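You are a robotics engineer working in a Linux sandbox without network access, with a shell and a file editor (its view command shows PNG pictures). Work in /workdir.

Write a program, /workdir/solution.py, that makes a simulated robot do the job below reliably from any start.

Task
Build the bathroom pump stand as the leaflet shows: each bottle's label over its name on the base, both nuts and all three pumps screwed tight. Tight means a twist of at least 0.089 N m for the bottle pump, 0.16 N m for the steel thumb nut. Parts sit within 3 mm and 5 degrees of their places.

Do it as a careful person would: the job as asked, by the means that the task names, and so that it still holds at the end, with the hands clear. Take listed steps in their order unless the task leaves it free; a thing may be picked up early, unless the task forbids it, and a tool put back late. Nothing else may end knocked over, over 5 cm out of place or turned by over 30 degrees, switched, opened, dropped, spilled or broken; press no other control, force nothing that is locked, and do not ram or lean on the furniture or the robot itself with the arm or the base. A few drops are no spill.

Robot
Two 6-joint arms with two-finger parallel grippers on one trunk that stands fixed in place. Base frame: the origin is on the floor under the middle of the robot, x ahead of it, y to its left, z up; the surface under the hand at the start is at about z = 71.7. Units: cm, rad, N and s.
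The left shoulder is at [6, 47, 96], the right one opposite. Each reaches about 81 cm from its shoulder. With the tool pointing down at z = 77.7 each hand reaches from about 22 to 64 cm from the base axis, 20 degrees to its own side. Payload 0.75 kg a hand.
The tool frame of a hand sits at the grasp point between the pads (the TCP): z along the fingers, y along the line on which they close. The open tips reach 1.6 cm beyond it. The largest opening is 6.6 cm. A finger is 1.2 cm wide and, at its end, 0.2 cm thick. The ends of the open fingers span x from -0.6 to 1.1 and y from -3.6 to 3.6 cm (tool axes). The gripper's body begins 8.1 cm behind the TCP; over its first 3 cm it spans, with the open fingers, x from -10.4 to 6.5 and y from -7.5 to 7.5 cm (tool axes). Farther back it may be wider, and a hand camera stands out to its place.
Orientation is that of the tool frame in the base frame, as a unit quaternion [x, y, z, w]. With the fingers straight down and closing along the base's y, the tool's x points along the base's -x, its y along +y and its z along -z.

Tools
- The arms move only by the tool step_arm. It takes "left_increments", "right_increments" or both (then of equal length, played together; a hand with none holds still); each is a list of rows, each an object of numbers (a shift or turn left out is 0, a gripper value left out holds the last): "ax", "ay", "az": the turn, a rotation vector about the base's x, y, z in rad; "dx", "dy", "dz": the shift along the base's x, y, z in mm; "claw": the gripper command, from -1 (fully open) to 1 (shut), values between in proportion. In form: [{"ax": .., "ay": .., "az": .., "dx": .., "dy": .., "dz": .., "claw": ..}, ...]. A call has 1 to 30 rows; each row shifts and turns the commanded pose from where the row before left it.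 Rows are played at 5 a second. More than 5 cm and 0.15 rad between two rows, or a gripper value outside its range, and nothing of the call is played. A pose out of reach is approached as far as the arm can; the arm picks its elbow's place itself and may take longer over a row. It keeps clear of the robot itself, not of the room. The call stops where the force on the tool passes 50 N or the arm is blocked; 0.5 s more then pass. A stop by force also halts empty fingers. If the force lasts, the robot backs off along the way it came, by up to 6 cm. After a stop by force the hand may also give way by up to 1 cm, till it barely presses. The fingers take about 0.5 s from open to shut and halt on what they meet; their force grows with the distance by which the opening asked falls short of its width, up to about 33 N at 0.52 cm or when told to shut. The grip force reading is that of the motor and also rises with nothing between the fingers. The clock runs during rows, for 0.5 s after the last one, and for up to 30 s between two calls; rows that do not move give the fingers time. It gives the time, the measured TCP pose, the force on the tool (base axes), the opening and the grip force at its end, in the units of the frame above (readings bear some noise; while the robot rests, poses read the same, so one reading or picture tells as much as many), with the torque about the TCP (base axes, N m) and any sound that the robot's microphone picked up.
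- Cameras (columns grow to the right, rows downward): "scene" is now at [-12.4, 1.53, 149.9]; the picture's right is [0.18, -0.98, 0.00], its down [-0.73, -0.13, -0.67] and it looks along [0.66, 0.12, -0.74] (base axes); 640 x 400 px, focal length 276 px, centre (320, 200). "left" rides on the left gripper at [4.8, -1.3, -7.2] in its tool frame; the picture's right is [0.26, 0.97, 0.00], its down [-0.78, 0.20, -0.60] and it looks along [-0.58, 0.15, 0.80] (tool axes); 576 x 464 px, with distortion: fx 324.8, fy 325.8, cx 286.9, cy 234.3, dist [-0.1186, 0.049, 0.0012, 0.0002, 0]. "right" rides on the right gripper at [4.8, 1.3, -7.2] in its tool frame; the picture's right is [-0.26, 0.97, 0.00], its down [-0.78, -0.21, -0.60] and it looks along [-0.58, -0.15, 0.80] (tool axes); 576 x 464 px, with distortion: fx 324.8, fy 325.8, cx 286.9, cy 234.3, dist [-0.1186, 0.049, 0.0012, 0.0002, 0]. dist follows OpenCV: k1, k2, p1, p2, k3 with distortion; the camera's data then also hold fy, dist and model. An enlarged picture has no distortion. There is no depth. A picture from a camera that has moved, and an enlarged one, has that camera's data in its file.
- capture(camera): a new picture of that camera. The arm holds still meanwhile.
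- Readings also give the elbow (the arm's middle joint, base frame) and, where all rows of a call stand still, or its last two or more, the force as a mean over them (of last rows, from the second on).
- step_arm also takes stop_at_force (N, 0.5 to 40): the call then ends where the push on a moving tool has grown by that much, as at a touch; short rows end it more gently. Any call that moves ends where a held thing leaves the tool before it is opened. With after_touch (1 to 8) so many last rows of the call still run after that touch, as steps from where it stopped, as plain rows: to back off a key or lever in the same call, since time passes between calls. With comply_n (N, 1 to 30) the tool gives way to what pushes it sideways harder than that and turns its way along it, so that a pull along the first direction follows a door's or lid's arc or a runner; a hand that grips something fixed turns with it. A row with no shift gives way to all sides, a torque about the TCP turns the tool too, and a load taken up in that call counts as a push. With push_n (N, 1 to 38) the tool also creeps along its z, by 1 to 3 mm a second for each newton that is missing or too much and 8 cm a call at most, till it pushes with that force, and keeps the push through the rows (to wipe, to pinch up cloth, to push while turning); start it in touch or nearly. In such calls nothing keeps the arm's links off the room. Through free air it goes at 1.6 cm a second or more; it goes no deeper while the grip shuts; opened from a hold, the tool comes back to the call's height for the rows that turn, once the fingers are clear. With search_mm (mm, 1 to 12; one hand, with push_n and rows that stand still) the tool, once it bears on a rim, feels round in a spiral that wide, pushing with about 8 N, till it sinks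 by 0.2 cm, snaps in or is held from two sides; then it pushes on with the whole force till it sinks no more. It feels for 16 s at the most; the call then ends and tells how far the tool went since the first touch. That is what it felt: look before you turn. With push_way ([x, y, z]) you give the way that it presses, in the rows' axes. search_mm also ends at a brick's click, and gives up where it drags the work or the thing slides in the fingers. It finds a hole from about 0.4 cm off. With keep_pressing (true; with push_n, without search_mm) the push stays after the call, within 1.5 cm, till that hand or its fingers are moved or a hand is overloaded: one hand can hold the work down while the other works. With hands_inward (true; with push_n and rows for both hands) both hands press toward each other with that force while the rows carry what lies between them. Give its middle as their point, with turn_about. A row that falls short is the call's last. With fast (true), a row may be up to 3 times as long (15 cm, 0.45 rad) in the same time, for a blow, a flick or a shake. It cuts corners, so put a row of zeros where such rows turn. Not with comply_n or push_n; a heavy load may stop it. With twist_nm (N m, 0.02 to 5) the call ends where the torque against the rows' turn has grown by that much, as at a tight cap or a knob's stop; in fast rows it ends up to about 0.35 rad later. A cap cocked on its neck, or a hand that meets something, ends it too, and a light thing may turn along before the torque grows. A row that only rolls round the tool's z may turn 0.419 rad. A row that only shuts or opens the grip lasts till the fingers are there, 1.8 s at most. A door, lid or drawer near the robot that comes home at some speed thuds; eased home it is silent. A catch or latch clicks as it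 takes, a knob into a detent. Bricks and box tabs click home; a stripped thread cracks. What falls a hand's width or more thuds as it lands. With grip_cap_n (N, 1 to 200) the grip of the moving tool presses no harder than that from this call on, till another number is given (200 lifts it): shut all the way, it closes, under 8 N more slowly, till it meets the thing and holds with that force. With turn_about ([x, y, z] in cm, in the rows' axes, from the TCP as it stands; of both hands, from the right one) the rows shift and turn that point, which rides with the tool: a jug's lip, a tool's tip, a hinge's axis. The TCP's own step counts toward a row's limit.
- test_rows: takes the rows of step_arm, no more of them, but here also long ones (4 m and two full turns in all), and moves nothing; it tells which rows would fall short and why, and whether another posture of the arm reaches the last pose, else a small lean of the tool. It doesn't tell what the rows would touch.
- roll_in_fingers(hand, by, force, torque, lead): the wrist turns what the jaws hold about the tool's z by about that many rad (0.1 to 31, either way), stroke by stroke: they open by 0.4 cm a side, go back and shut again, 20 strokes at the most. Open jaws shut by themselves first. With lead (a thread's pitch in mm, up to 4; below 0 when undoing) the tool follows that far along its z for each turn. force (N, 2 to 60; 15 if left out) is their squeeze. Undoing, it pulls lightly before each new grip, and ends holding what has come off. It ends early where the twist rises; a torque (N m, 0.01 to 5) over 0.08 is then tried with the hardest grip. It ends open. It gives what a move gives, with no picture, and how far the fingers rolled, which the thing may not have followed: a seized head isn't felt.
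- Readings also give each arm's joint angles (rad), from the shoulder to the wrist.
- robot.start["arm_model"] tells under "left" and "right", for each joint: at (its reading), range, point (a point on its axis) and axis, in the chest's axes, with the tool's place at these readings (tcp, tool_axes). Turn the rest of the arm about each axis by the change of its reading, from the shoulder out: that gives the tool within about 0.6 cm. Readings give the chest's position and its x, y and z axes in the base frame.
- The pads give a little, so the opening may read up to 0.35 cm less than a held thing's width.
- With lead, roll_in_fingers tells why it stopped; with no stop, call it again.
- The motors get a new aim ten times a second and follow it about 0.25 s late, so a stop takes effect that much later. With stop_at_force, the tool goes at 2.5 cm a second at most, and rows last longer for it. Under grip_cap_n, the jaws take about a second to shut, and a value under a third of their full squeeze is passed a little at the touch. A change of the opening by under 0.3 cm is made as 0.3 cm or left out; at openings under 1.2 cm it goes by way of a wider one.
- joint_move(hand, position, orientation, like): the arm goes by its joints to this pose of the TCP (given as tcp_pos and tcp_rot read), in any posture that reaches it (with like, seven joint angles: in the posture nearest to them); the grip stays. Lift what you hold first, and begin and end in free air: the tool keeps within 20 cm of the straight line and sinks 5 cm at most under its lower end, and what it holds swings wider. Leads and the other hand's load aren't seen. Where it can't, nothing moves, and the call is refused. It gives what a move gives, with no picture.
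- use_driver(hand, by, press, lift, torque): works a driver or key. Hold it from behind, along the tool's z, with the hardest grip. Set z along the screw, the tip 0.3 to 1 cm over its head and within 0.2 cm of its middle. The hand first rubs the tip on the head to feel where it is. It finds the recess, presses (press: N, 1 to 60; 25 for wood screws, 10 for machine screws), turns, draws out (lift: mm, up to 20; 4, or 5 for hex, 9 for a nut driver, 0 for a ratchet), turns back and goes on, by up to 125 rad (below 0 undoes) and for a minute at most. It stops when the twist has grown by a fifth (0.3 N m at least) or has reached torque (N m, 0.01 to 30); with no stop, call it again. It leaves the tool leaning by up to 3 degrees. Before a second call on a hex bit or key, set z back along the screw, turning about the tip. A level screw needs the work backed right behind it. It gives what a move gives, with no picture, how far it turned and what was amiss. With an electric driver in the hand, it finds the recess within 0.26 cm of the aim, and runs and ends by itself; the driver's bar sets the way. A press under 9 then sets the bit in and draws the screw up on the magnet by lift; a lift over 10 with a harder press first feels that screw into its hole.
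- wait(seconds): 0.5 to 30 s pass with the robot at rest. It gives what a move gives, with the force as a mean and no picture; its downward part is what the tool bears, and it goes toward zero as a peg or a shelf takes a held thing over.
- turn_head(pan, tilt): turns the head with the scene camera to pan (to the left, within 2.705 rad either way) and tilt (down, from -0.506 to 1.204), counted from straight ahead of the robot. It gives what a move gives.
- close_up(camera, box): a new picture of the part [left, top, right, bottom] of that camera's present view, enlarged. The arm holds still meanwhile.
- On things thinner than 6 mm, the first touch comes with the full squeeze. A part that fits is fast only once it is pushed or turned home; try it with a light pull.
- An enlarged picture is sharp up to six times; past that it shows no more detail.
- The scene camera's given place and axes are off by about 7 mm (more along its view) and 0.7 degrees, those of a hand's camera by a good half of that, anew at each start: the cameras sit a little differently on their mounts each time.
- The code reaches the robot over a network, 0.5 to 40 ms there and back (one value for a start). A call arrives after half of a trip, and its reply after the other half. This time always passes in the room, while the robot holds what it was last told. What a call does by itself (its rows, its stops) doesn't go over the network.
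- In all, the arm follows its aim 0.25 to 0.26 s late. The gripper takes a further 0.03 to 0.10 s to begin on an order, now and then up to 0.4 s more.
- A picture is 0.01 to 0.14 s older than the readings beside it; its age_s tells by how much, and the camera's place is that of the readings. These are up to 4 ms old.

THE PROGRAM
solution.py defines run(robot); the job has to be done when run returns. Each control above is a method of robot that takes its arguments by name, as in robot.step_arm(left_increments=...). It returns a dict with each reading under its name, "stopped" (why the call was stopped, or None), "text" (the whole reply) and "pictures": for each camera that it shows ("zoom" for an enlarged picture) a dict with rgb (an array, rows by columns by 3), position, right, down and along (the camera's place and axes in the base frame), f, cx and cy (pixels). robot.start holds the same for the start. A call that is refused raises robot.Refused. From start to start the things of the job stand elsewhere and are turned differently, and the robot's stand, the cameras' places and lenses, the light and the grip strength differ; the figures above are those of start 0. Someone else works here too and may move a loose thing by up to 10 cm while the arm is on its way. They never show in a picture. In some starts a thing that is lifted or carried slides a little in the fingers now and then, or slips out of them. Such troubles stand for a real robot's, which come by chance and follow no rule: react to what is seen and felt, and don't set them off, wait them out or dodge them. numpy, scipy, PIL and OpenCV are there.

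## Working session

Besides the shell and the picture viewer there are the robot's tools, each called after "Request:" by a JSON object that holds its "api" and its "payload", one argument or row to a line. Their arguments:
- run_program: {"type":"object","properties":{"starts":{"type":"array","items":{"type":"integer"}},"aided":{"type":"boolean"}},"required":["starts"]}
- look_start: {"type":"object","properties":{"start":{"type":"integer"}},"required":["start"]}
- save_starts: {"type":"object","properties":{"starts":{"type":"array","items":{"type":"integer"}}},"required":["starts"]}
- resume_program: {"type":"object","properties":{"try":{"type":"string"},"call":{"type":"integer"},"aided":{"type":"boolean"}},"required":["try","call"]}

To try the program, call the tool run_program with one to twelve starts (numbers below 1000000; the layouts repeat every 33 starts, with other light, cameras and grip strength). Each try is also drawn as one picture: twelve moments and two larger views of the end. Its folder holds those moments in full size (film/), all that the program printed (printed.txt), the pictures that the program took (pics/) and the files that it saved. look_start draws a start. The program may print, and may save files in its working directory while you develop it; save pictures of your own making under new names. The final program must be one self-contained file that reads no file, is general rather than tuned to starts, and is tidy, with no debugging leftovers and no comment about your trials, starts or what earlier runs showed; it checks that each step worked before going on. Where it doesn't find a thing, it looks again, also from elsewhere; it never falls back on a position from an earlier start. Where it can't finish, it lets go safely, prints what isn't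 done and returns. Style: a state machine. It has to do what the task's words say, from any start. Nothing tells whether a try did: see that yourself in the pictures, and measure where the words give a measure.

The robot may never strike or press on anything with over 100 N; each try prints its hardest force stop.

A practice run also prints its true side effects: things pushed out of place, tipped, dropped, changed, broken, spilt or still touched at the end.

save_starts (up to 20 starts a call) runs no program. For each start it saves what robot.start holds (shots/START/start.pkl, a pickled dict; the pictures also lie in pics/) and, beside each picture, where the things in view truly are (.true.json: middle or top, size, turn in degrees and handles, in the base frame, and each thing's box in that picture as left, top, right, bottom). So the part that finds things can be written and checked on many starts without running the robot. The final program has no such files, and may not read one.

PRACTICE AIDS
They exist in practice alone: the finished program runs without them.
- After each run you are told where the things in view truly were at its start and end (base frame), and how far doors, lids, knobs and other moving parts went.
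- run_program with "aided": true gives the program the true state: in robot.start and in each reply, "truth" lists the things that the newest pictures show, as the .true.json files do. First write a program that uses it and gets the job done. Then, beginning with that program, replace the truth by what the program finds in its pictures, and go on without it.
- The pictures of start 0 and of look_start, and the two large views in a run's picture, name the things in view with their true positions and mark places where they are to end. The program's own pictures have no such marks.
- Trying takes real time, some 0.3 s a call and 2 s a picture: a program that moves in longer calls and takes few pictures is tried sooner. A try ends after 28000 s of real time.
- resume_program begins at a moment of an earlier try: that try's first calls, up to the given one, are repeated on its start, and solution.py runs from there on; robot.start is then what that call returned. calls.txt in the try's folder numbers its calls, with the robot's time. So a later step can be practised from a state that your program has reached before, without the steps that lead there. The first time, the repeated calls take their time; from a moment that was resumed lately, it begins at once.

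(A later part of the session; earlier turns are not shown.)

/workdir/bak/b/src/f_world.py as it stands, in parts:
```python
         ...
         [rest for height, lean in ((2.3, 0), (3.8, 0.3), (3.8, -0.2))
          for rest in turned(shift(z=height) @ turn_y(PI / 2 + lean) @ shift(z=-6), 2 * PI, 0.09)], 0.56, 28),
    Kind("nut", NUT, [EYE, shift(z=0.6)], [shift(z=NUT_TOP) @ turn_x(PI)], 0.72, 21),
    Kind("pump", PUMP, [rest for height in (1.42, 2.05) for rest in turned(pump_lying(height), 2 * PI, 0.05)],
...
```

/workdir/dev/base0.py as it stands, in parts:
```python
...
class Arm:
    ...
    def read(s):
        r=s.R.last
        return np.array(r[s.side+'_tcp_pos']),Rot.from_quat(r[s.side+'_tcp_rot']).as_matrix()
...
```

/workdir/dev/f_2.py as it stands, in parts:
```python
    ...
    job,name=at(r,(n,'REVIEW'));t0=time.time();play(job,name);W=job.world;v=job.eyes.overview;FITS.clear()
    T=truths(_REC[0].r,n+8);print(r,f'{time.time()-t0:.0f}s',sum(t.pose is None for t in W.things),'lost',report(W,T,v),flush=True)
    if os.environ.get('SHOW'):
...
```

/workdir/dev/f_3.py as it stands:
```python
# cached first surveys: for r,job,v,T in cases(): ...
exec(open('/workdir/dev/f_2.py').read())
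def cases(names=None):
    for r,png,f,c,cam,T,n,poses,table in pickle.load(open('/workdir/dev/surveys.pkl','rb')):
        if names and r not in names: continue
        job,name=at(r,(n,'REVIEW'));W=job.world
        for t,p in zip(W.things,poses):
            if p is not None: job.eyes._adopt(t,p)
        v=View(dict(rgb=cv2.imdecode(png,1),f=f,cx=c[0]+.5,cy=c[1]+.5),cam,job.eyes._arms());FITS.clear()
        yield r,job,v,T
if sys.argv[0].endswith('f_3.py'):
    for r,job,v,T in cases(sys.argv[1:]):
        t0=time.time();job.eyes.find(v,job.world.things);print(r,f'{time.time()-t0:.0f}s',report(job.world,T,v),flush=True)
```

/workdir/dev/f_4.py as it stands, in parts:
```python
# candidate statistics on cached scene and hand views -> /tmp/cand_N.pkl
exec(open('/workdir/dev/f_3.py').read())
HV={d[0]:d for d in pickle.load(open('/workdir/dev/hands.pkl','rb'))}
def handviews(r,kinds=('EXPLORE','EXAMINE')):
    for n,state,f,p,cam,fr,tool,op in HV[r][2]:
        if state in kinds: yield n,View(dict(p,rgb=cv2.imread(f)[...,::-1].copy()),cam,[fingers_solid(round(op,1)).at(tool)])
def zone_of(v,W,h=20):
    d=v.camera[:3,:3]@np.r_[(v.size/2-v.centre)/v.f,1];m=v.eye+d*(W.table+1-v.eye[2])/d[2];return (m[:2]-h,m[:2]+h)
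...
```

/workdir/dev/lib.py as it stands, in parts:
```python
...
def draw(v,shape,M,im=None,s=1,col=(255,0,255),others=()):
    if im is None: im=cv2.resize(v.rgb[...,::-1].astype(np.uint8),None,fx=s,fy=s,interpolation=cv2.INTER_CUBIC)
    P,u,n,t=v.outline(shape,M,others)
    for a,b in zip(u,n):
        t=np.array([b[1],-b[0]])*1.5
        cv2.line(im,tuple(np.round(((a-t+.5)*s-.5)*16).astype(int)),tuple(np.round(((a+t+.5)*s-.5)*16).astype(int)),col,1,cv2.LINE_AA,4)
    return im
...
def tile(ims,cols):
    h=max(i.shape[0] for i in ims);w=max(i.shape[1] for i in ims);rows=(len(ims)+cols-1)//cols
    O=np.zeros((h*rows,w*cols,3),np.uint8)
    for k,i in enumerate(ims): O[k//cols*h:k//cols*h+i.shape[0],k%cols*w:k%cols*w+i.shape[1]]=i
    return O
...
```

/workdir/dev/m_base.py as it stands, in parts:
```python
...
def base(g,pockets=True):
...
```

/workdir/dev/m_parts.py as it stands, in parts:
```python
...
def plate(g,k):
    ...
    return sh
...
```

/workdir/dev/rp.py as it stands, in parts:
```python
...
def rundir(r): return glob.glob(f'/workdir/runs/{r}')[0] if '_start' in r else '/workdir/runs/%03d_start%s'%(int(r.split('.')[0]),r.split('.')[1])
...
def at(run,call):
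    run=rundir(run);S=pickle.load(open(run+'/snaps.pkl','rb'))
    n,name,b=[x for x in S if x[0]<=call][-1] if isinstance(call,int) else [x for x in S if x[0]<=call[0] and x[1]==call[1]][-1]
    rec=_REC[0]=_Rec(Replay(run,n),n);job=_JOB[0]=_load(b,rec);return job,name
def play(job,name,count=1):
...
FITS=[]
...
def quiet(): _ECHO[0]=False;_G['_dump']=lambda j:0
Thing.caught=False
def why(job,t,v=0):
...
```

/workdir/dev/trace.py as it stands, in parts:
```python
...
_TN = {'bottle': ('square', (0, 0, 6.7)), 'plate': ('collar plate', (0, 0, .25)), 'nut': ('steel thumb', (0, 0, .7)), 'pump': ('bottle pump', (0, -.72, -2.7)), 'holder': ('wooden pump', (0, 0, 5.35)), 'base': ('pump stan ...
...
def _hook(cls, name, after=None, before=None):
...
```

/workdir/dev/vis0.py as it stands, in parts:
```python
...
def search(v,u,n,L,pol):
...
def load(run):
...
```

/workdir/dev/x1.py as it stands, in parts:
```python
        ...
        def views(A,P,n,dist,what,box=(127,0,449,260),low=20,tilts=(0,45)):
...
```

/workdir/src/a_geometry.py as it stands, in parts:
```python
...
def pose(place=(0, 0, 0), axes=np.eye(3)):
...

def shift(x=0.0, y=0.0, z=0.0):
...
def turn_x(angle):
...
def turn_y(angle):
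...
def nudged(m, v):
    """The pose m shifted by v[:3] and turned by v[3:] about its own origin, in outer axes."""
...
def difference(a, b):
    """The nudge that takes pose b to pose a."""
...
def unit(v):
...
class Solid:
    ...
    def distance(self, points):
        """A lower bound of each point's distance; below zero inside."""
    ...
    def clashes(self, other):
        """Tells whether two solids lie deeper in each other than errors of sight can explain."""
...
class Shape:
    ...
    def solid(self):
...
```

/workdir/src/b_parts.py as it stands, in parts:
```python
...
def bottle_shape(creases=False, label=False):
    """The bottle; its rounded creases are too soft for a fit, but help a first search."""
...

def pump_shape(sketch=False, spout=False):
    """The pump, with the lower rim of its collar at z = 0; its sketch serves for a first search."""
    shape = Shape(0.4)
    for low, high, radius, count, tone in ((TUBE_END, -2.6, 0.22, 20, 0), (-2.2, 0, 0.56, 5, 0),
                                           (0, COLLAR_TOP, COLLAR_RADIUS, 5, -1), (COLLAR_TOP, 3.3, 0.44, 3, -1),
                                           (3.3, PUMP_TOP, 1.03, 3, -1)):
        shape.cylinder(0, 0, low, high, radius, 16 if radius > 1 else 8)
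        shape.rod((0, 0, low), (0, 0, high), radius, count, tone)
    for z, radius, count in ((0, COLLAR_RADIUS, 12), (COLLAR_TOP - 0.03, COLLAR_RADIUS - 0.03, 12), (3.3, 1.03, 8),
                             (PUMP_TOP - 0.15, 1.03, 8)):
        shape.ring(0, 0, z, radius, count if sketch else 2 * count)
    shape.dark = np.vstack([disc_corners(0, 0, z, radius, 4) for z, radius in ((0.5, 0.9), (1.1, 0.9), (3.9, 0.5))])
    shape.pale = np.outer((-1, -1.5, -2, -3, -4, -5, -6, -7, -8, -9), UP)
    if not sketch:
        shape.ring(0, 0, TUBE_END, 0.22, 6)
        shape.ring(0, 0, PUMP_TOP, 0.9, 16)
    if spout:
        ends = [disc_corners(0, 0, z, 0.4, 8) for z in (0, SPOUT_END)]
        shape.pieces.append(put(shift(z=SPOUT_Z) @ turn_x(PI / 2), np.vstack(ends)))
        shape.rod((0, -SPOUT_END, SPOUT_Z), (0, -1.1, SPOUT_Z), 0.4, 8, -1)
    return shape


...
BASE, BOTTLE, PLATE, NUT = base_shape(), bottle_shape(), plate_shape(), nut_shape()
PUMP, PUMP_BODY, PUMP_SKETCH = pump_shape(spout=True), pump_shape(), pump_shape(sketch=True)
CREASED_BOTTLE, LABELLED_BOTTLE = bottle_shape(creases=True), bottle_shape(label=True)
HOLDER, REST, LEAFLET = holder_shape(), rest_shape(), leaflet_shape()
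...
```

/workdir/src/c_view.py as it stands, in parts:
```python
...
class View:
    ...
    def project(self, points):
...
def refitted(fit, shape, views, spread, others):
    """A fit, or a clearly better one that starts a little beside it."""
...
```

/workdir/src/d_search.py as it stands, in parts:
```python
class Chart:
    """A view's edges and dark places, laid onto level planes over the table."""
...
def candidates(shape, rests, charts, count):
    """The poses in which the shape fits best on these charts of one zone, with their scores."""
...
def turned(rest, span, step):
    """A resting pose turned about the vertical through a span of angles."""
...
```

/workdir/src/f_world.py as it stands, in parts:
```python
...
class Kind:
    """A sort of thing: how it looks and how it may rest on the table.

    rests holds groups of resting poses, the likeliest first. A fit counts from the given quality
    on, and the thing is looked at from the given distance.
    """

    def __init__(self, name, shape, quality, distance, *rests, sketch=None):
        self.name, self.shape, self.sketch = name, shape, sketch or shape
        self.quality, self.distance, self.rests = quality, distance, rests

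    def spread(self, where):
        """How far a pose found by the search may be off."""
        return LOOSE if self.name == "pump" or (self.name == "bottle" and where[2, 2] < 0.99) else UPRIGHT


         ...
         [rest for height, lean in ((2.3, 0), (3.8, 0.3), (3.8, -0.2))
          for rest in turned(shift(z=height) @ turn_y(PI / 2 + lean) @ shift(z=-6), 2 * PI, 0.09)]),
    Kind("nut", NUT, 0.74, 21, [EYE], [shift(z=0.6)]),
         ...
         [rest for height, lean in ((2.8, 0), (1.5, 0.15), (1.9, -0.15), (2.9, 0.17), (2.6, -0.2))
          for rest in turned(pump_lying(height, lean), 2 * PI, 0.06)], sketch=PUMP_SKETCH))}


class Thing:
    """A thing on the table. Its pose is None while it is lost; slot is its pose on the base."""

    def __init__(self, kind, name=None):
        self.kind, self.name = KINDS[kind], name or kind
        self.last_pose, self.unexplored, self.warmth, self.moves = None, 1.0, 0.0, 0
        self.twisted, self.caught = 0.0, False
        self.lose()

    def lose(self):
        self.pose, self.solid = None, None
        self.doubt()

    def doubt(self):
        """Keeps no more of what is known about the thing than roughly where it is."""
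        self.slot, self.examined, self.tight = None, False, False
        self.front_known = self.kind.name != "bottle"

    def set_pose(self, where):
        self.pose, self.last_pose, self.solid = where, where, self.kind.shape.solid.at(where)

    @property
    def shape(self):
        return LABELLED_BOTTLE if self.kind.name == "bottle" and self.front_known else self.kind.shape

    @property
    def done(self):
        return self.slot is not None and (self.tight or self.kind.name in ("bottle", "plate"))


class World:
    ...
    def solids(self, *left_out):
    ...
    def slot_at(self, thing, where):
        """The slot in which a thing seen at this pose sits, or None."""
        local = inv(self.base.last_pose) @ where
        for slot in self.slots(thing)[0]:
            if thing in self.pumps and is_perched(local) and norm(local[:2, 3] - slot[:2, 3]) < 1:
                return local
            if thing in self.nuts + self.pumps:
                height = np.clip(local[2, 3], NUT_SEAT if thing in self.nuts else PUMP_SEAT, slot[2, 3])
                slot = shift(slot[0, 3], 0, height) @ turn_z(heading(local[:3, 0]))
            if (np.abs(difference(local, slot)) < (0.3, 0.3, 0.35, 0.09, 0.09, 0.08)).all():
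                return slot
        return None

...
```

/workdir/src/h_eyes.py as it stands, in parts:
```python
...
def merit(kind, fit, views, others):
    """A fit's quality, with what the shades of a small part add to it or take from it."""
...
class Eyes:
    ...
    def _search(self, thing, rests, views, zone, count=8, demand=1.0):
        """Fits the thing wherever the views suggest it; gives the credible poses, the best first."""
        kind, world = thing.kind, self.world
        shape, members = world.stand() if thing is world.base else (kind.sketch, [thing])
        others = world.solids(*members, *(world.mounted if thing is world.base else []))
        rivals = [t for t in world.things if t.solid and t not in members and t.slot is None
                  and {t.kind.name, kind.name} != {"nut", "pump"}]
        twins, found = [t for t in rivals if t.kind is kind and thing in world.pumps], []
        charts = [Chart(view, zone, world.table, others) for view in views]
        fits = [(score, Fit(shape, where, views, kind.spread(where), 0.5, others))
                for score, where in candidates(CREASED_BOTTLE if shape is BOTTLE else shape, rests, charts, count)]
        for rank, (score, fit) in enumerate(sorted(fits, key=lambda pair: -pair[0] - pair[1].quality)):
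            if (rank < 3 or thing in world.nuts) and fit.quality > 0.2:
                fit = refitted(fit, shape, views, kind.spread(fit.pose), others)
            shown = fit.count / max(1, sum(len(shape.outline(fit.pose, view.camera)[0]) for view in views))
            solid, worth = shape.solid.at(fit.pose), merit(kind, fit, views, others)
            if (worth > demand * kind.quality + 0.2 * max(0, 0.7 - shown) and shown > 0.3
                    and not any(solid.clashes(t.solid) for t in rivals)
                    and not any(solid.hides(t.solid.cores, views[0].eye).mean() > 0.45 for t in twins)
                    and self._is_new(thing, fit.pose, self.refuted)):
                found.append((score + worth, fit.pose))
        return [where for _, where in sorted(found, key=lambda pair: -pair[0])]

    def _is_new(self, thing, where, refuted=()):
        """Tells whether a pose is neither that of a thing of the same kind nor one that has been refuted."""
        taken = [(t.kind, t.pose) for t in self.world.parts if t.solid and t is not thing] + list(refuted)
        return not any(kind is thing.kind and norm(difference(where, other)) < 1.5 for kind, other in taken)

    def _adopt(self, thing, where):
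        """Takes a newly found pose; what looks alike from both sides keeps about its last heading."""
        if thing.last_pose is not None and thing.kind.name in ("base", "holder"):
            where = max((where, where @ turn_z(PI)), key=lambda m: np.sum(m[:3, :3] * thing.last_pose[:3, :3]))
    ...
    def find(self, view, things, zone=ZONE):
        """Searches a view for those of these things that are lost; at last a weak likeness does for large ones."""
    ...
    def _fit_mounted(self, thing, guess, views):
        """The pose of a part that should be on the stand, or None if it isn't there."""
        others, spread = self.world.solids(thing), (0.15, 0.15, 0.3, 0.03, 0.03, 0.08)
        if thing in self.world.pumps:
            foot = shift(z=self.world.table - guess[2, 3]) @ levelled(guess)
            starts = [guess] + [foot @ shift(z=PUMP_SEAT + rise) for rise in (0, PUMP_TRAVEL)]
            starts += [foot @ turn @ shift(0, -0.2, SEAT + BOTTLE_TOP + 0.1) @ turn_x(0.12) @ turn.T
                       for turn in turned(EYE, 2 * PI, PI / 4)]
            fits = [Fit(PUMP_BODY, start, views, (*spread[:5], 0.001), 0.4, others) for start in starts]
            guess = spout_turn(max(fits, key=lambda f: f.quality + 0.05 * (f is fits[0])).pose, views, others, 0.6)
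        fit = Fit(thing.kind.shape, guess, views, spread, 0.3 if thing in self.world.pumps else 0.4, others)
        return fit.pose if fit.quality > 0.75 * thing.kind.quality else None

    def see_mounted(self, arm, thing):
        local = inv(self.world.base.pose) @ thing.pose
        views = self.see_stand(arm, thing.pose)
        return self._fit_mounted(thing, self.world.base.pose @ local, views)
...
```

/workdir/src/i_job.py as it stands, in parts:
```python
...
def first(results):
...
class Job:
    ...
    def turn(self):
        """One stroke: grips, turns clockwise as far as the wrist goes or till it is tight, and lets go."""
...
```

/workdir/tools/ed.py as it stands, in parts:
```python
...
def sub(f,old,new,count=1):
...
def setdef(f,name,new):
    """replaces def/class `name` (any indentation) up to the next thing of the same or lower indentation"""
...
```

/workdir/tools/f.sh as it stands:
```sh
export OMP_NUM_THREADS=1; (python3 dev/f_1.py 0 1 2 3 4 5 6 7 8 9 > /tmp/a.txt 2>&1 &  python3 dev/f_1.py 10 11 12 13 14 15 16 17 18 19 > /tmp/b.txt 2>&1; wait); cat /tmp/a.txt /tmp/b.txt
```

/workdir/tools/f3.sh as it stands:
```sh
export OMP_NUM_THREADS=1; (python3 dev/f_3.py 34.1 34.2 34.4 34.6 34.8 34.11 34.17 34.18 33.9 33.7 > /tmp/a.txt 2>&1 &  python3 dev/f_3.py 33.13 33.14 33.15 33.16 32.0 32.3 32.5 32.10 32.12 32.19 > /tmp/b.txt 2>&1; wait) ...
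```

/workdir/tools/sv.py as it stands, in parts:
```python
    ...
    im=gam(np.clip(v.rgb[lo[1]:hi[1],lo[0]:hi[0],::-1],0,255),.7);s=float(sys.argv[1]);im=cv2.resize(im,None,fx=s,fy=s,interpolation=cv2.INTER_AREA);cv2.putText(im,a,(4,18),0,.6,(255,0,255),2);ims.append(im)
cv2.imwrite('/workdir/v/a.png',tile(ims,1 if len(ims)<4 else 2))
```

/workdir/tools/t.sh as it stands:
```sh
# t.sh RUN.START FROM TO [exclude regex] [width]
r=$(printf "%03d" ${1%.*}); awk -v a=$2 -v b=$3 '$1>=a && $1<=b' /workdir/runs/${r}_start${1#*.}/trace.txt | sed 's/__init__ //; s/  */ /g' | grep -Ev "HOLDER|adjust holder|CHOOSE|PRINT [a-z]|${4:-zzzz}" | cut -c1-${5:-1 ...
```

```bash
cd /workdir && cat > /tmp/e3.py <<'E'
exec(open('/workdir/tools/ed.py').read())
sub('b','''def pump_shape(sketch=False, spout=False):
    """The pump, with the lower rim of its collar at z = 0; its sketch serves for a first search."""''','''def pump_shape(sketch=False, spout=False, tube_tone=0):
    """The pump, with the lower rim of its collar at z = 0; its sketch serves for a first fit."""''')
sub('b','((TUBE_END, -2.6, 0.22, 20, 0), (-2.2, 0, 0.56, 5, 0),','((TUBE_END, -2.6, 0.22, 20, tube_tone), (-2.2, 0, 0.56, 5, tube_tone),')
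sub('f','''    rests holds groups of resting poses, the likeliest first. A fit counts from the given quality
    on, and the thing is looked at from the given distance.
    """

    def __init__(self, name, shape, quality, distance, *rests, sketch=None):
        self.name, self.shape, self.sketch = name, shape, sketch or shape''','''    rests holds groups of resting poses, the likeliest first, in which its patterns are sought. A fit
    counts from the given quality on, and the thing is looked at from the given distance.
    """

    def __init__(self, name, shape, quality, distance, *rests, sketch=None, patterns=None):
        self.name, self.shape, self.sketch, self.patterns = name, shape, sketch or shape, patterns or [shape]''')
sub('f','''shift(z=-6), 2 * PI, 0.09)]),''','''shift(z=-6), 2 * PI, 0.09)],
         patterns=[bottle_shape(creases=True)]),''')
sub('f','''2 * PI, 0.06)], sketch=PUMP_SKETCH))}''','''2 * PI, 0.06)],
         sketch=pump_shape(sketch=True), patterns=[pump_shape(sketch=True, tube_tone=tone) for tone in (1, -1)]))}''')
sub('b','''PUMP, PUMP_BODY, PUMP_SKETCH = pump_shape(spout=True), pump_shape(), pump_shape(sketch=True)
CREASED_BOTTLE, LABELLED_BOTTLE = bottle_shape(creases=True), bottle_shape(label=True)''','''PUMP, PUMP_BODY, LABELLED_BOTTLE = pump_shape(spout=True), pump_shape(), bottle_shape(label=True)''')
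sub('h','''                for score, where in candidates(CREASED_BOTTLE if shape is BOTTLE else shape, rests, charts, count)]''','''                for pattern in ([shape] if thing is world.base else kind.patterns)
                for score, where in candidates(pattern, rests, charts, count)]''')
E
python3 /tmp/e3.py; grep -n "PUMP_SKETCH\|CREASED" src/*.py; cat > /tmp/t7.py <<'E'
exec(open('/workdir/dev/f_3.py').read())
K=KINDS['pump'];SK=K.sketch
def ref2(fit, shape, views, spread, others):
    for scale in (1,2):
      for k in range(4):
        for sign in (-1,1):
            steps=np.zeros((4,6));ax=fit.pose[:3,2];steps[0,:3]=.45*ax;steps[1,:3]=.35*unit(np.cross(ax,UP));steps[2,5]=.1;steps[3,:3]=.5*unit(views[0].eye-fit.pose[:3,3])
            if fit.quality < 0.8:
                other = Fit(shape, nudged(fit.pose, scale*sign * steps[k]), views, spread, 0.4, others)
                fit = other if other.quality > fit.quality + 0.04 and other.count > 0.8 * fit.count else fit
    return fit
for r,job,v,T in cases(sys.argv[1:]):
    W=job.world;others=W.solids();ch=Chart(v,ZONE,W.table,others)
    for pi,P in enumerate(K.patterns):
      o=[];seen=set()
      for sc,g in candidates(P,K.rests[0],[ch],8):
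        d=[norm(put(g,_TN['pump'][1])-x) for x in T['pump']]
        if min(d)<3.5 and np.argmin(d) not in seen:
            seen.add(np.argmin(d))
            f=Fit(SK,g,[v],LOOSE,.5,others);f2=refitted(f,SK,[v],LOOSE,others);f3=ref2(f,SK,[v],LOOSE,others);cl=any(SK.solid.at(f3.pose).clashes(x) for x in others)
            o.append(f'[{np.argmin(d)}:{sc:.2f} q{f.quality:.2f}>{f2.quality:.2f}>{f3.quality:.2f}{"C"*cl}]')
        else: o.append(f'{sc:.2f}'[1:]+'*'*int(min(d)<3.5))
      print(r,pi,' '.join(o))
E
export OMP_NUM_THREADS=1; (python3 /tmp/t7.py 34.1 34.2 34.4 34.6 34.11 34.17 34.18 33.7 >/tmp/a.txt &  python3 /tmp/t7.py 33.13 33.14 33.15 33.16 32.0 32.10 32.12  >/tmp/b.txt; wait); cat /tmp/a.txt /tmp/b.txt
```

```text
34.1 0 [2:0.92 q0.76>0.76>0.81] [1:0.84 q0.78>0.78>0.78] [0:0.84 q0.48>0.76>0.76] .74* .74* .73* .72* .69*
34.1 1 [2:0.82 q0.35>0.51>0.51] [1:0.78 q0.44>0.51>0.51] .73 .73 .73 .72 .71 .71
34.2 0 [1:0.98 q0.94>0.94>0.94] [0:0.85 q0.54>0.88>0.90] .80* .79 .78* .76 [2:0.76 q0.51>0.57>0.57] .75
34.2 1 [0:0.82 q0.52>0.52>0.57] [1:0.82 q0.53>0.94>0.93] .79* [2:0.76 q0.53>0.63>0.63] .74* .73* .71 .71
34.4 0 [0:0.93 q0.80>0.80>0.80] [1:0.87 q0.85>0.85>0.85] .80 [2:0.78 q0.82>0.82>0.82] .76* .76* .73 .73
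34.4 1 [0:0.81 q0.62>0.79>0.79] .80* .76 .75 [1:0.73 q0.50>0.85>0.85] .72 [2:0.72 q0.88>0.88>0.88] .71
34.6 0 [1:0.85 q0.75>0.75>0.80] [0:0.81 q0.75>0.83>0.83] [2:0.80 q0.82>0.82>0.82] .79* .77* .76* .76* .76*
34.6 1 [1:0.81 q0.52>0.52>0.52] [0:0.78 q0.56>0.56>0.56] [2:0.76 q0.44>0.52>0.48] .75* .74* .73* .73* .72*
34.11 0 [0:0.96 q0.92>0.92>0.92] .78 [2:0.78 q0.96>0.96>0.96] .78* .76 .76 .73 .72
34.11 1 [0:0.88 q0.57>0.91>0.91] .78* .75 .74 .74 [2:0.74 q0.72>0.96>0.96] .73 .73
34.17 0 [0:0.87 q0.73>0.73>0.73] [2:0.82 q0.55>0.55>0.62] .76* .75* .75* .73* .72* .71
34.17 1 [0:0.86 q0.59>0.59>0.59] .74* .74* [2:0.72 q0.55>0.55>0.55] .72* .72 .72 .71
34.18 0 [1:0.89 q0.82>0.82>0.82] .82* .75 .74 .72 .71 .69 .69
34.18 1 [1:0.78 q0.43>0.43>0.55] .73* .72* .71 .71 .70 .70 .70
33.7 0 [1:0.96 q0.96>0.96>0.96] [2:0.91 q0.74>0.91>0.92] .87* .80* .76* .76 [0:0.75 q0.66>0.66>0.70] .72*
33.7 1 [1:0.88 q0.36>0.73>0.74] [0:0.80 q0.55>0.65>0.73] .80* .75* [2:0.75 q0.34>0.92>0.91] .73 .72 .72
33.13 0 [1:0.81 q0.88>0.88>0.88] .80* [2:0.79 q0.69>0.69>0.73] .69 .69* .67 .67* .64
33.13 1 .72 .71 .71 .69 .69 .69 .68 .68
33.14 0 [1:0.80 q0.61>0.71>0.71] .79 .73 .72* [2:0.72 q0.32>0.39>0.44] .70* .68* .67
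33.14 1 [1:0.75 q0.57>0.57>0.57] [2:0.73 q0.74>0.74>0.82] .72* .71 .71 .70 .69 .68
33.15 0 [1:0.85 q0.85>0.85>0.85] [0:0.80 q0.77>0.77>0.84] .73* .69 .68 .68* .68* .68
33.15 1 [1:0.78 q0.38>0.38>0.38] .73* .73 [0:0.72 q0.57>0.78>0.82] .71 .69 .68 .68
33.16 0 [0:0.98 q0.95>0.95>0.95] [1:0.86 q0.76>0.76>0.76] .81* .74* .74* .73* .71* .67
33.16 1 [0:0.86 q0.36>0.94>0.86] [1:0.84 q0.61>0.61>0.61] .80* .75* .71 .71 .69 .69
32.0 0 [2:0.89 q0.69>0.79>0.69] .76* .74* .71 .69 .67 .67 .67
32.0 1 [2:0.80 q0.45>0.45>0.56] .74* .72 .72* .71 .70 .69 .69
32.10 0 [1:0.94 q0.96>0.96>0.96] [0:0.87 q0.63>0.83>0.86] .81* .75* .75* .74* .69* .68*
32.10 1 [0:0.85 q0.52>0.52>0.52] [1:0.85 q0.96>0.96>0.96] .84* .79* .74* .73* .72 .71
32.12 0 [0:0.89 q0.44>0.88>0.88] [2:0.85 q0.86>0.86>0.86] .81* .79* .78* .74* .73* .71
32.12 1 [0:0.87 q0.36>0.49>0.41] [2:0.78 q0.49>0.84>0.86] .78* .76* .74* .73 .70 .70
```

```bash
cd /workdir && python3 - <<'E'
exec(open('/workdir/tools/ed.py').read())
sub('h','if (rank < 3 or thing in world.nuts) and','if (rank < 4 or thing in world.nuts) and')
E
time sh tools/f3.sh; time sh tools/f.sh
```

```text
34.1 6s MISS nut [29.6, -20.6, 71.7]
34.2 8s 
34.4 5s 
34.6 5s 
34.8 9s MISS pump [52.0, -49.7, 74.1]
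34.11 9s MISS pump [70.1, -34.0, 74.2]
34.17 9s nut0.74; MISS pump [58.4, -26.3, 73.5]; MISS pump [47.8, 3.7, 72.7]
34.18 8s MISS nut [70.9, -28.4, 72.0]; MISS pump [62.3, -18.4, 73.6]; MISS pump [69.3, -20.9, 72.5]
33.9 9s nut0.75; MISS pump [58.2, -32.1, 72.8]
33.7 5s nut0.69
33.13 9s nut0.79; MISS nut [22.6, 1.4, 73.1]; MISS pump [50.2, -17.5, 74.7]
33.14 13s nut0.77; MISS pump [39.7, -25.1, 74.0]
33.15 9s MISS pump [55.3, -24.9, 72.6]
33.16 10s MISS nut [61.2, -21.8, 73.0]; MISS pump [60.1, -14.2, 73.8]
32.0 9s MISS pump [57.9, -25.5, 74.0]; MISS pump [56.2, -11.7, 73.1]
32.3 5s pump0.59
32.5 5s 
32.10 8s MISS pump [62.9, -34.6, 72.6]
32.12 9s MISS pump [32.6, -57.6, 73.2]
32.19 4s 
0 13s 2 lost MISS pu [57.9, -25.5, 74.0]; MISS pu [56.2, -11.7, 73.1]
1 10s 0 lost nut0.74
2 13s 0 lost 
3 13s 0 lost EXTRA pump [ 34. -17.  75.] q0.91 n101; MISS pu [35.1, -17.2, 73.7]
4 10s 0 lost EXTRA leaflet [76. 12. 85.] q1.00 n60
5 9s 0 lost 
6 12s 0 lost EXTRA pump [ 49. -47.  75.] q0.80 n97; EXTRA pump [ 46. -27.  75.] q0.85 n100; MISS pu [47.3, -27.9, 73.6]; MISS pu [50.9, -47.4, 73.7]
7 9s 0 lost nut0.69; nut0.80; pump0.61; EXTRA holder [ 63. -22.  77.] q0.95 n207
8 12s 1 lost nut0.77; MISS pu [52.0, -49.7, 74.1]
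9 12s 1 lost nut0.77; nut0.75; MISS pu [58.2, -32.1, 72.8]; EXTRA leaflet [81. 15. 85.] q0.95 n60
10 13s 1 lost MISS pu [62.9, -34.6, 72.6]; EXTRA leaflet [75.  0. 85.] q1.00 n55
11 14s 1 lost MISS pu [70.1, -34.0, 74.2]
12 13s 1 lost MISS pu [32.6, -57.6, 73.2]
13 16s 1 lost nut0.77; nut0.78; MISS pu [50.2, -17.5, 74.7]
14 13s 1 lost nut0.75; MISS pu [39.7, -25.1, 74.0]
15 14s 1 lost MISS pu [55.3, -24.9, 72.6]
16 13s 2 lost MISS nut [61.2, -21.8, 73.0]; MISS pu [60.1, -14.2, 73.8]
17 13s 2 lost MISS pu [58.4, -26.3, 73.5]; MISS pu [47.8, 3.7, 72.7]
18 13s 2 lost MISS pu [69.3, -20.9, 72.5]
19 8s 0 lost 
real	1m22.730s
user	2m36.389s
sys	0m0.802s

real	2m10.337s
user	4m4.085s
sys	0m0.462s
```

```bash
cd /workdir && cat > /tmp/t8.py <<'E'
exec(open('/workdir/dev/f_3.py').read())
M={'34.1':[(29.6,-20.6,71.7)],'34.8':[(52,-49.7,74.1)],'34.11':[(70.1,-34,74.2)],'34.17':[(58.4,-26.3,73.5),(47.8,3.7,72.7)],'34.18':[(66,-22,73)],'33.9':[(58.2,-32.1,72.8)],'32.10':[(62.9,-34.6,72.6)],'32.12':[(32.6,-57.6,73.2)],'33.15':[(55.3,-24.9,72.6)]}
ims=[]
for r,job,v,T in cases(M):
    for c in M[r]:
        p=v.project(np.array(c)).astype(int);im=gam(v.rgb[max(0,p[1]-80):p[1]+80,max(0,p[0]-90):p[0]+90,::-1],.7);im=cv2.resize(im,None,fx=1.6,fy=1.6);cv2.putText(im,r,(2,14),0,.5,(255,0,0),1);ims.append(im)
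cv2.imwrite('/workdir/v/a.png',tile(ims,5))
E
python3 /tmp/t8.py
```

```text
(no output)
```

View /workdir/v/a.png

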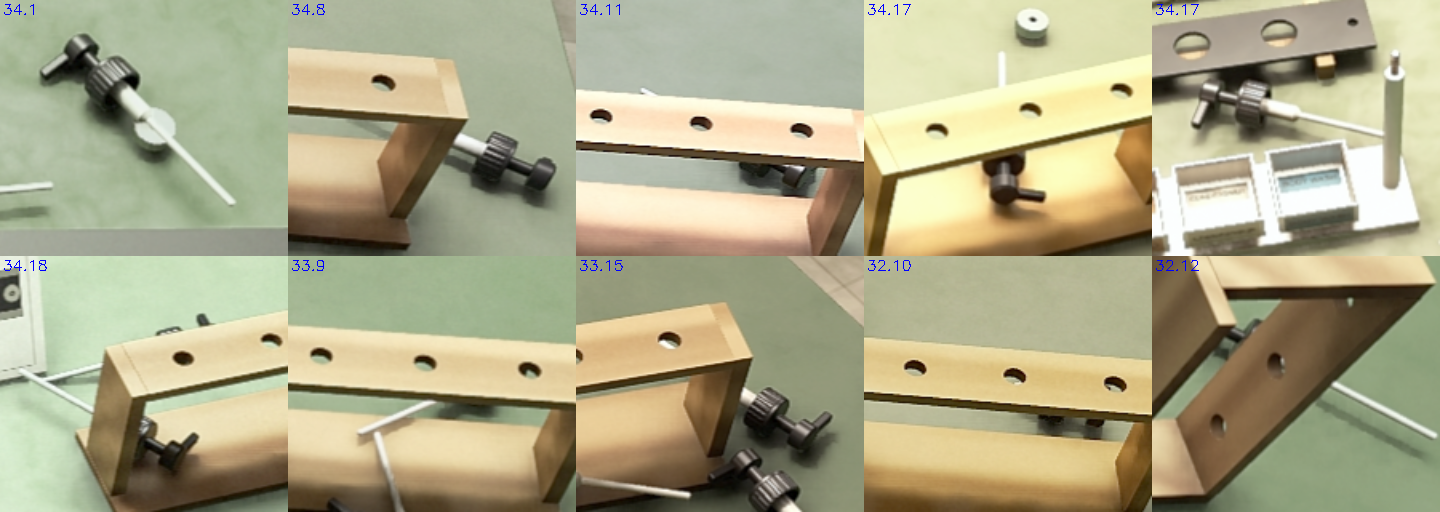

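```bash
cd /workdir && sed -i 's/^Thing.caught=False/Thing.caught=False;Thing.unexplored=1.0/' dev/rp.py && cat > dev/f_5.py <<'E'
# replays every EXAMINE of the given runs, and runs find on the EXPLORE views
exec(open('/workdir/dev/f_4.py').read())
for r,job,v0,T in cases(sys.argv[1:]):
    W=job.world;job.eyes.find(v0,W.things);o=[];t0=time.time()
    for n,v in handviews(r):
        lost=[t for t in W.things if t.pose is None]
        if not lost: break
        job.eyes.find(v,W.things,zone_of(v,W,16));FITS.clear()
        o+=[f'{n}:{t.name} {min(norm(put(t.pose,_TN[t.kind.name][1])-x) for x in T[t.kind.name]):.1f}' for t in lost if t.solid]
    print(r,f'{time.time()-t0:.0f}s',o,'LOST'*sum(t.pose is None for t in W.things),end=' | ')
    S=[x[:2] for x in pickle.load(open(rundir(r)+'/snaps.pkl','rb'))]
    for n,name in S:
        if name=='EXAMINE':
            job,name=at(r,(n,name));t=job.thing
            if t.kind.name not in('nut','pump'): continue
            job.eyes.find=lambda *a,**k:0;p=t.pose;play(job,name);FITS.clear();key,c=_TN[t.kind.name]
            d=min([99]+[norm(put(p if t.pose is None else t.pose,c)-x['centre']) for x in _REC[0].truth if x['name'].startswith(key)])
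            print(f'{n}{t.name[0]}{"LOST" if t.pose is None else ":"}{d:.1f}' if t.pose is None or d>.5 else '.',end=' ')
    print(flush=True)
E
export OMP_NUM_THREADS=1; time (python3 dev/f_5.py 34.1 34.2 34.4 34.6 34.8 34.11 34.17 34.18 33.9 33.7 >/tmp/a.txt 2>&1 &  python3 dev/f_5.py 33.13 33.14 33.15 33.16 32.0 32.3 32.5 32.10 32.12 32.19 >/tmp/b.txt 2>&1; wait); cat /tmp/a.txt /tmp/b.txt
```

```text
34.1 10s ['82:nut 0.4']  | . . . . . . . . . . . 
34.2 0s []  | . . . . 75pLOST17.6 . . 896pLOST26.7 909pLOST28.2 . . 
34.4 0s []  | . . . . . . . . . . . . . . . 
34.6 0s []  | . . . . . 
34.8 1s ['53:pump 0.6']  | 53p:0.6 . . . . . . 
34.11 1s ['55:pump 0.7']  | . . . . . . . . 
34.17 22s ['55:pump 0.6', '72:pump 0.6']  | 61p:0.5 65p:0.7 . 74n:0.6 . 126p:0.6 874p:0.6 . 1000p:0.6 
34.18 5s ['53:nut 0.6', '53:pump 0.7', '55:pump 2.3']  | 57p:0.6 61p:0.6 65n:0.6 69p:0.6 73n:0.6 462p:0.7 483p:0.7 487n:0.6 512p:0.7 536p:0.5 540n:0.7 1067p:0.6 
33.9 1s ['53:pump 1.0']  | 69n:0.9 73p:0.8 77p:0.9 85p:0.9 106n:0.7 574p:0.8 578p:0.9 980p:99.0 1005p:0.9 
33.7 0s []  | 72n:0.7 77n:0.6 81p:0.8 85p:0.9 93p:1.0 
33.13 16s ['53:pump 0.2'] LOST | . 57nLOST19.3 . . . 97nLOST22.7 297nLOST22.0 . . 
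33.14 11s ['65:pump 1.3']  | 71p:0.7 75n:0.6 . 98pLOST25.8 119pLOST27.6 168p:0.7 308p:1.0 312p:0.7 316n:0.6 . 496p:0.9 500n:0.6 1100pLOST19.7 1140pLOST26.2 1156pLOST27.1 1179pLOST26.5 1202pLOST9.2 
33.15 25s ['78:pump 32.3']  | 72n:0.5 76n:0.6 80pLOST33.7 102pLOST43.4 . . 
33.16 3s ['53:nut 0.5', '53:pump 1.1']  | . . . 69p:0.6 82nLOST45.9 99nLOST31.5 122nLOST34.4 135n:46.9 . 
32.0 3s ['53:pump 1.1', '53:pump 1.3']  | 53p:1.0 61p:1.0 65p:1.0 69n:0.8 73n:1.0 138n:1.0 180n:1.0 268n:1.0 316n:1.0 469n:1.0 663p:0.9 689p:1.0 693p:1.0 717p:1.0 802p:99.0 
32.3 0s []  | . . . . . . . . . . . . . . . . . . 765pLOST27.3 781pLOST12.4 . 
32.5 0s []  | 53p:1.0 57p:0.9 61p:0.8 69n:1.1 73n:0.9 131n:1.1 174nLOST0.8 256nLOST5.7 270nLOST0.8 445n:1.1 966p:0.9 
32.10 1s ['53:pump 0.5']  | 53p:0.5 . . . . . . 
32.12 1s ['57:pump 0.5']  | . . . . . . . . . . 
32.19 0s []  | . . . 86p:0.5 . . . 579p:0.7 
real	4m8.362s
user	7m23.261s
sys	0m2.994s
```

```bash
cd /workdir && cat > /tmp/t9.py <<'E'
exec(open('/workdir/dev/f_4.py').read())
V=[];_hook(Eyes,'hand',lambda r,m,*a,**k: V.append(r));ims=[]
for r,n in (('33.16',135),('32.5',174),('32.5',270),('33.15',80)):
    job,name=at(r,(n,'EXAMINE'));t=job.thing;job.eyes.find=lambda *a,**k:0;p=t.pose;V.clear();FITS.clear();play(job,name)
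    print(r,n,_ps(p),_ps(t.pose),[(round(f.quality,2),round(merit(t.kind,f,vs,o),2),f.count) for f,s,g,vs,o in FITS if s is t.kind.sketch][:1],[(x['centre'],x['tilt']) for x in _REC[0].truth if x['name'].startswith('steel')])
    for v in V:
        im=gam(v.rgb[...,::-1].copy(),.7);draw(v,t.kind.sketch,p if t.pose is None else t.pose,im,1,(255,0,255));ims.append(cv2.resize(im,None,fx=340/im.shape[1],fy=340/im.shape[1],interpolation=cv2.INTER_AREA))
cv2.imwrite('/workdir/v/a.png',tile(ims,4))
E
python3 /tmp/t9.py
```

```text
33.16 135 (49.96,17.79,72.25 y0.0 t0.0) (49.40,23.54,72.81 y0.0 t0.2) [(np.float64(0.55), np.float64(0.29), 74)] [([61.2, -21.8, 73.0], 0), ([36.2, -39.8, 73.0], 0)]
32.5 174 (58.29,-13.14,72.63 y0.0 t0.1) None [(np.float64(0.67), np.float64(0.83), 122)] [([55.5, -47.1, 73.3], 0), ([57.6, -13.6, 73.3], 0)]
32.5 270 (58.30,-13.15,72.63 y-0.0 t0.1) None [(np.float64(0.82), np.float64(0.98), 122)] [([55.5, -47.1, 73.3], 0), ([57.6, -13.6, 73.3], 0)]
33.15 80 (62.45,13.33,73.04 y-58.6 t89.1) None [(np.float64(0.26), np.float64(0.03), 196)] [([46.8, 11.3, 71.9], 0), ([58.7, 12.5, 71.9], 0)]
```

View /workdir/v/a.png

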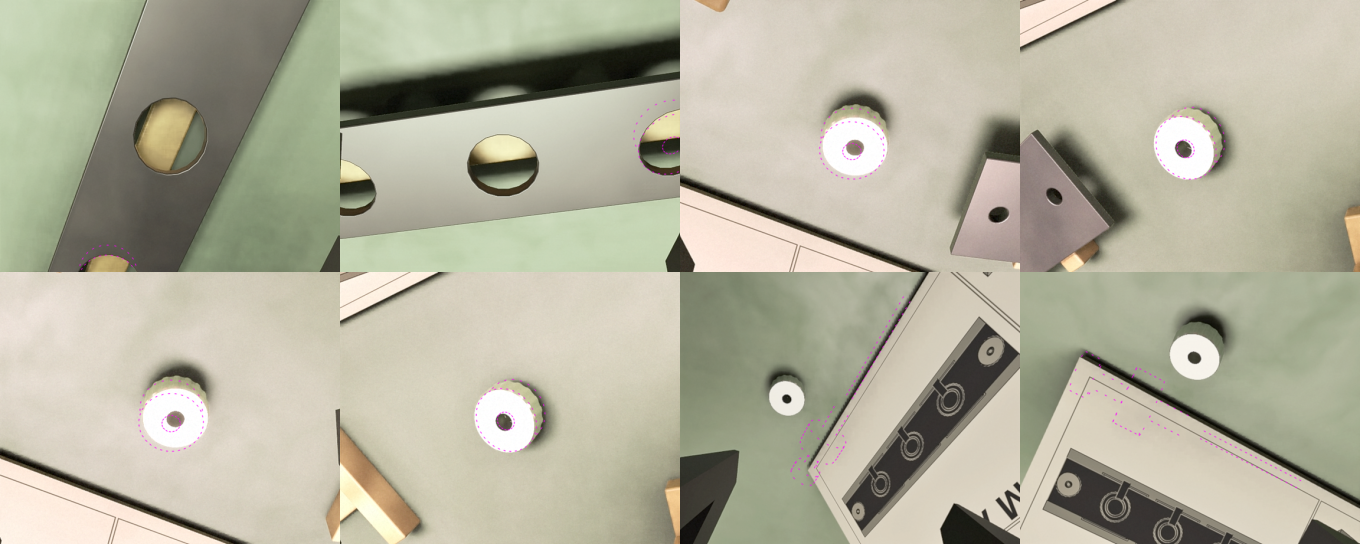

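```bash
cd /workdir && cat > /tmp/t10.py <<'E'
exec(open('/workdir/dev/f_4.py').read())
job,name=at('32.5',(174,'EXAMINE'));print([_ps(t.pose) for t in job.world.nuts],job.world.table);t=job.thing;job.eyes.find=lambda *a,**k:0
_hook(Eyes,'_is_new',lambda r,m,*a,**k: print('new',r));_hook(Eyes,'_locate',lambda r,m,*a,**k: print('loc',r));play(job,name)
print([(round(f.quality,2),round(merit(t.kind,f,vs,o),2),f.count,_ps(f.pose)) for f,s,g,vs,o in FITS if s is t.kind.sketch and f.quality>.7][-3:])
E
python3 /tmp/t10.py; sh tools/t.sh 34.6 0 400 'fit<|lower|twist|steer|press' 170 | awk '/SEAT/{c++} c>=1' | grep -vE "see_load|see_stand" | sed -n 1,200p | grep -B12 -A22 -m1 "None"
```

```text
['(58.19,-12.96,72.40 y0.0 t0.2)', '(58.29,-13.14,72.63 y0.0 t0.1)'] 72.60721114207503
new False
loc False
[(np.float64(0.73), np.float64(0.89), 119, '(58.19,-13.06,72.44 y25.6 t0.2)'), (np.float64(0.76), np.float64(0.92), 120, '(58.21,-13.04,72.40 y0.0 t0.2)'), (np.float64(0.72), np.float64(0.88), 119, '(58.16,-13.08,72.50 y-0.0 t0.2)')]
 158 175 route body l w2.3 t40 o2.2 c0.6 @30,33 -> l w2.3 t40 o2.2 c1.3 slot6 
 158 175 GRASP body
 161 180 adjust body True (29.97,33.09,72.36 y105.2 t0.2) ERR[-0.21 0.09 -0.04] y99 t0 
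 164 184 set_opening left 0.0 -> 2.16 grip33.2 
 165 186 CARRY body
 168 192 SEAT body
 201 238 feel_in -0.13 clock: 238.2 left_tcp_pos: [41.66, -10.03, 87.42] left_tcp_rot: [0.603, 0.694, -0.256, 0.298] left_wrist_force: [7.3, -6.9, 6.4] left_mean force: [
 201 238 RELEASE body
 203 241 !! RELEASE body Mishap('out of reach') @ play<set_opening<release
 203 241 RECOVER body
 205 246 REVIEW body
 211 246 find leaflet(75,13) holder(58,-33) base(41,-4) body(42,-11) plate(55,8) nut0(42,-38) nut1(61,-13) pump0(50,-27) pump1(46,-42) pump2(52,-45) 
 212 246 fit_mounted body None TRUE z1.0 y0 t6 
 212 246 find leaflet(75,13) holder(58,-33) base(41,-4) body? plate(55,8) nut0(42,-38) nut1(61,-13) pump0(50,-27) pump1(46,-42) pump2(52,-45) 
 212 246 EXPLORE body
 214 252 find leaflet(75,13) holder(58,-33) base(41,-4) body? plate(55,8) nut0(42,-38) nut1(61,-13) pump0(50,-27) pump1(46,-42) pump2(52,-45) 
 214 252 EXPLORE body
 216 255 find leaflet(75,13) holder(58,-33) base(41,-4) body(25,-24) plate(55,8) nut0(42,-38) nut1(61,-13) pump0(50,-27) pump1(46,-42) pump2(52,-45) 
 216 255 EXAMINE body
 220 260 examine body None w-0.28 frontFalse 
 220 260 !! EXAMINE body Mishap("the bottle isn't where it was thought") @ examine
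 220 260 RECOVER body
 221 263 REVIEW body
 227 263 find leaflet(75,13) holder(58,-33) base(41,-4) body? plate(55,8) nut0(42,-38) nut1(61,-13) pump0(50,-27) pump1(46,-42) pump2(52,-45) 
 228 263 fit_mounted body None TRUE z1.0 y0 t6 
 228 263 find leaflet(75,13) holder(58,-33) base(41,-4) body? plate(55,8) nut0(42,-38) nut1(61,-13) pump0(50,-27) pump1(46,-42) pump2(52,-45) 
 228 263 EXPLORE body
 230 268 find leaflet(75,13) holder(58,-33) base(41,-4) body? plate(55,8) nut0(42,-38) nut1(61,-13) pump0(50,-27) pump1(46,-42) pump2(52,-45) 
 230 268 EXPLORE body
 232 270 find leaflet(75,13) holder(58,-33) base(41,-4) body(23,2) plate(55,8) nut0(42,-38) nut1(61,-13) pump0(50,-27) pump1(46,-42) pump2(52,-45) 
 232 270 EXAMINE body
 237 279 examine body None w-0.28 frontFalse 
 237 279 !! EXAMINE body Mishap("the bottle isn't where it was thought") @ examine
 237 279 RECOVER body
 238 283 REVIEW body
```

```bash
cd /workdir && cat > /tmp/e4.py <<'E'
exec(open('/workdir/tools/ed.py').read())
setdef('h','_is_new','''    def _is_new(self, thing, where, refuted=()):
        """Tells whether a pose is neither that of a thing of the same kind nor one that has been refuted."""
        world = self.world
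        taken = [(t.kind, t.pose) for t in world.parts if t.solid and t is not thing] + list(refuted)
        if world.plate.solid:
            taken += [(KINDS["nut"], world.plate.pose @ shift(x, 0, -0.9)) for x in world.pockets]
        return not any(kind is thing.kind and norm((where - other)[:3, 2:]) < 1.5 for kind, other in taken)
''')
sub('h','''        fit = Fit(thing.kind.shape, guess, views, spread, 0.3 if thing in self.world.pumps else 0.4, others)
        return''','''        fit = Fit(thing.kind.shape, guess, views, spread, 0.3 if thing in self.world.pumps else 0.4, others)
        if fit.quality < thing.kind.quality:
            for local in ASKEW.get(thing.kind.name, []):
                other = Fit(thing.kind.shape, guess @ local, views, spread, 0.4, others)
                fit = other if other.quality > max(fit.quality + 0.08, 0.9 * thing.kind.quality) else fit
        return''')
sub('f','''

class Thing:''','''
# How a part may sit, from its slot, if it has got stuck on its way in.
ASKEW = {"bottle": [turn @ shift(z=rise + 1) @ turn_x(0.1) @ shift(z=-1) @ turn.T
                    for rise in (0.2, 1.5) for turn in turned(EYE, 2 * PI, PI / 4)] + [shift(z=1.6)],
         "plate": [shift(z=rise) @ turn_y(lean) for rise, lean in ((1.7, 0), (2.2, 0), (0.9, 0.075), (0.9, -0.075))]}


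class Thing:''')
sub('f','''            if (np.abs(difference(local, slot)) < (0.3, 0.3, 0.35, 0.09, 0.09, 0.08)).all():''','''            if (np.abs(difference(local, slot)) < (0.3, 0.3, 0.35, lean, lean, 0.08)).all():''')
sub('f','''        local = inv(self.base.last_pose) @ where
        for slot in self.slots''','''        local, lean = inv(self.base.last_pose) @ where, 0.05 if thing in self.bottles else 0.09
        for slot in self.slots''')
E
python3 /tmp/e4.py; grep -h "fit_mounted \(body\|cond\|sham\)" runs/03[34]*/trace.txt | awk '{print $7}' | tr -d 't)' | sort -n | uniq -c | tail -8
cat > /tmp/t11.py <<'E'
exec(open('/workdir/dev/f_4.py').read())
job,name=at('34.6',(205,'REVIEW'));_ECHO[0]=True;n=play(job,name,2);print(n)
E
python3 /tmp/t11.py | cut -c1-170
```

```text
     18 0.3
     11 0.4
      5 0.5
      3 0.6
      1 0.7
      2 0.8
      1 1.2
      1 1.3
 205      0 REVIEW body
 211      0   fit<new>  q0.78 n587 d[-0.01 -0.00 -0.00|-0.0 0.0 -0.0] 
 211      0  find leaflet(75,13) holder(58,-33) base(41,-4) body(42,-11) plate(55,8) nut0(42,-38) nut1(61,-13) pump0(50,-27) pump1(46,-42) pump2(52,-45) 
 211      0   fit<new> LEAFLET q1.00 n60 d[-0.08 -0.01 0.03|0.1 0.3 0.1] 
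 211      0   fit<new> BOTTLE q0.18 n133 d[0.17 0.01 0.01|1.0 0.1 0.0] 
 211      0   fit<new> PLATE q0.92 n209 d[0.08 0.15 0.01|-0.0 0.3 -0.0] 
 211      0   fit<new> NUT q0.90 n62 d[-0.02 -0.19 0.01|-0.1 -0.2 0.0] 
 211      0   fit<new> NUT q0.94 n62 d[0.15 -0.02 0.01|-0.0 -0.2 -0.0] 
 211      0   fit<new>  q0.82 n99 d[0.11 -0.11 0.01|0.0 -0.1 0.1] 
 211      0   fit<new>  q0.53 n97 d[-0.04 -0.12 0.00|0.3 -0.7 -1.6] 
 211      0   fit<new>  q0.80 n96 d[0.13 -0.29 0.02|0.0 -0.0 0.2] 
 212      0   fit<new> BOTTLE q0.19 n134 d[0.02 0.04 0.04|0.1 0.1 -0.1] 
 212      0   fit<new> BOTTLE q0.16 n134 d[0.02 -0.01 0.06|0.5 0.2 -1.0] 
 212      0   fit<new> BOTTLE q0.18 n134 d[0.01 0.04 0.00|0.6 -0.1 -3.7] 
 212      0   fit<new> BOTTLE q0.13 n134 d[0.01 0.01 0.01|-0.0 -0.2 0.6] 
 212      0   fit<new> BOTTLE q0.17 n133 d[0.02 0.08 0.04|-0.1 -0.5 1.0] 
 212      0   fit<new> BOTTLE q0.19 n132 d[0.00 0.07 -0.05|0.2 0.0 1.1] 
 212      0   fit<new> BOTTLE q0.33 n131 d[0.00 0.04 -0.03|0.1 -0.2 -0.5] 
 212      0   fit<new> BOTTLE q0.73 n139 d[0.01 -0.01 0.01|-0.3 -0.7 0.2] 
 212      0   fit<new> BOTTLE q0.24 n132 d[0.03 0.10 0.02|0.4 0.4 0.4] 
 212      0   fit<new> BOTTLE q0.22 n147 d[0.02 0.04 0.06|0.3 0.3 2.7] 
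 212      0   fit<new> BOTTLE q0.23 n144 d[0.03 0.15 0.03|-0.1 -0.3 1.9] 
 212      0   fit<new> BOTTLE q0.13 n143 d[-0.01 0.14 -0.08|0.3 -0.2 0.5] 
 212      0   fit<new> BOTTLE q0.12 n139 d[0.01 0.17 -0.09|0.9 -1.3 -0.6] 
 212      0   fit<new> BOTTLE q0.10 n139 d[-0.00 0.08 -0.06|0.5 -0.0 -0.9] 
 212      0   fit<new> BOTTLE q0.30 n145 d[-0.00 0.03 -0.09|-1.2 -0.7 -3.3] 
 212      0   fit<new> BOTTLE q0.31 n145 d[0.01 0.02 0.01|0.1 0.4 -4.3] 
 212      0   fit<new> BOTTLE q0.29 n144 d[-0.02 -0.01 -0.09|-1.1 -0.3 -0.7] 
 212      0   fit<new> BOTTLE q0.22 n144 d[0.00 0.08 -0.04|0.3 -0.5 -1.5] 
 212      0  fit_mounted body (6.36,0.01,1.02 y0.1 t6.1) TRUE z1.0 y0 t6 
 212      0  find leaflet(75,13) holder(58,-33) base(41,-4) body(42,-11) plate(55,8) nut0(42,-38) nut1(61,-13) pump0(50,-27) pump1(46,-42) pump2(52,-45) 
 212      0 CHOOSE body
EXAMINE
```

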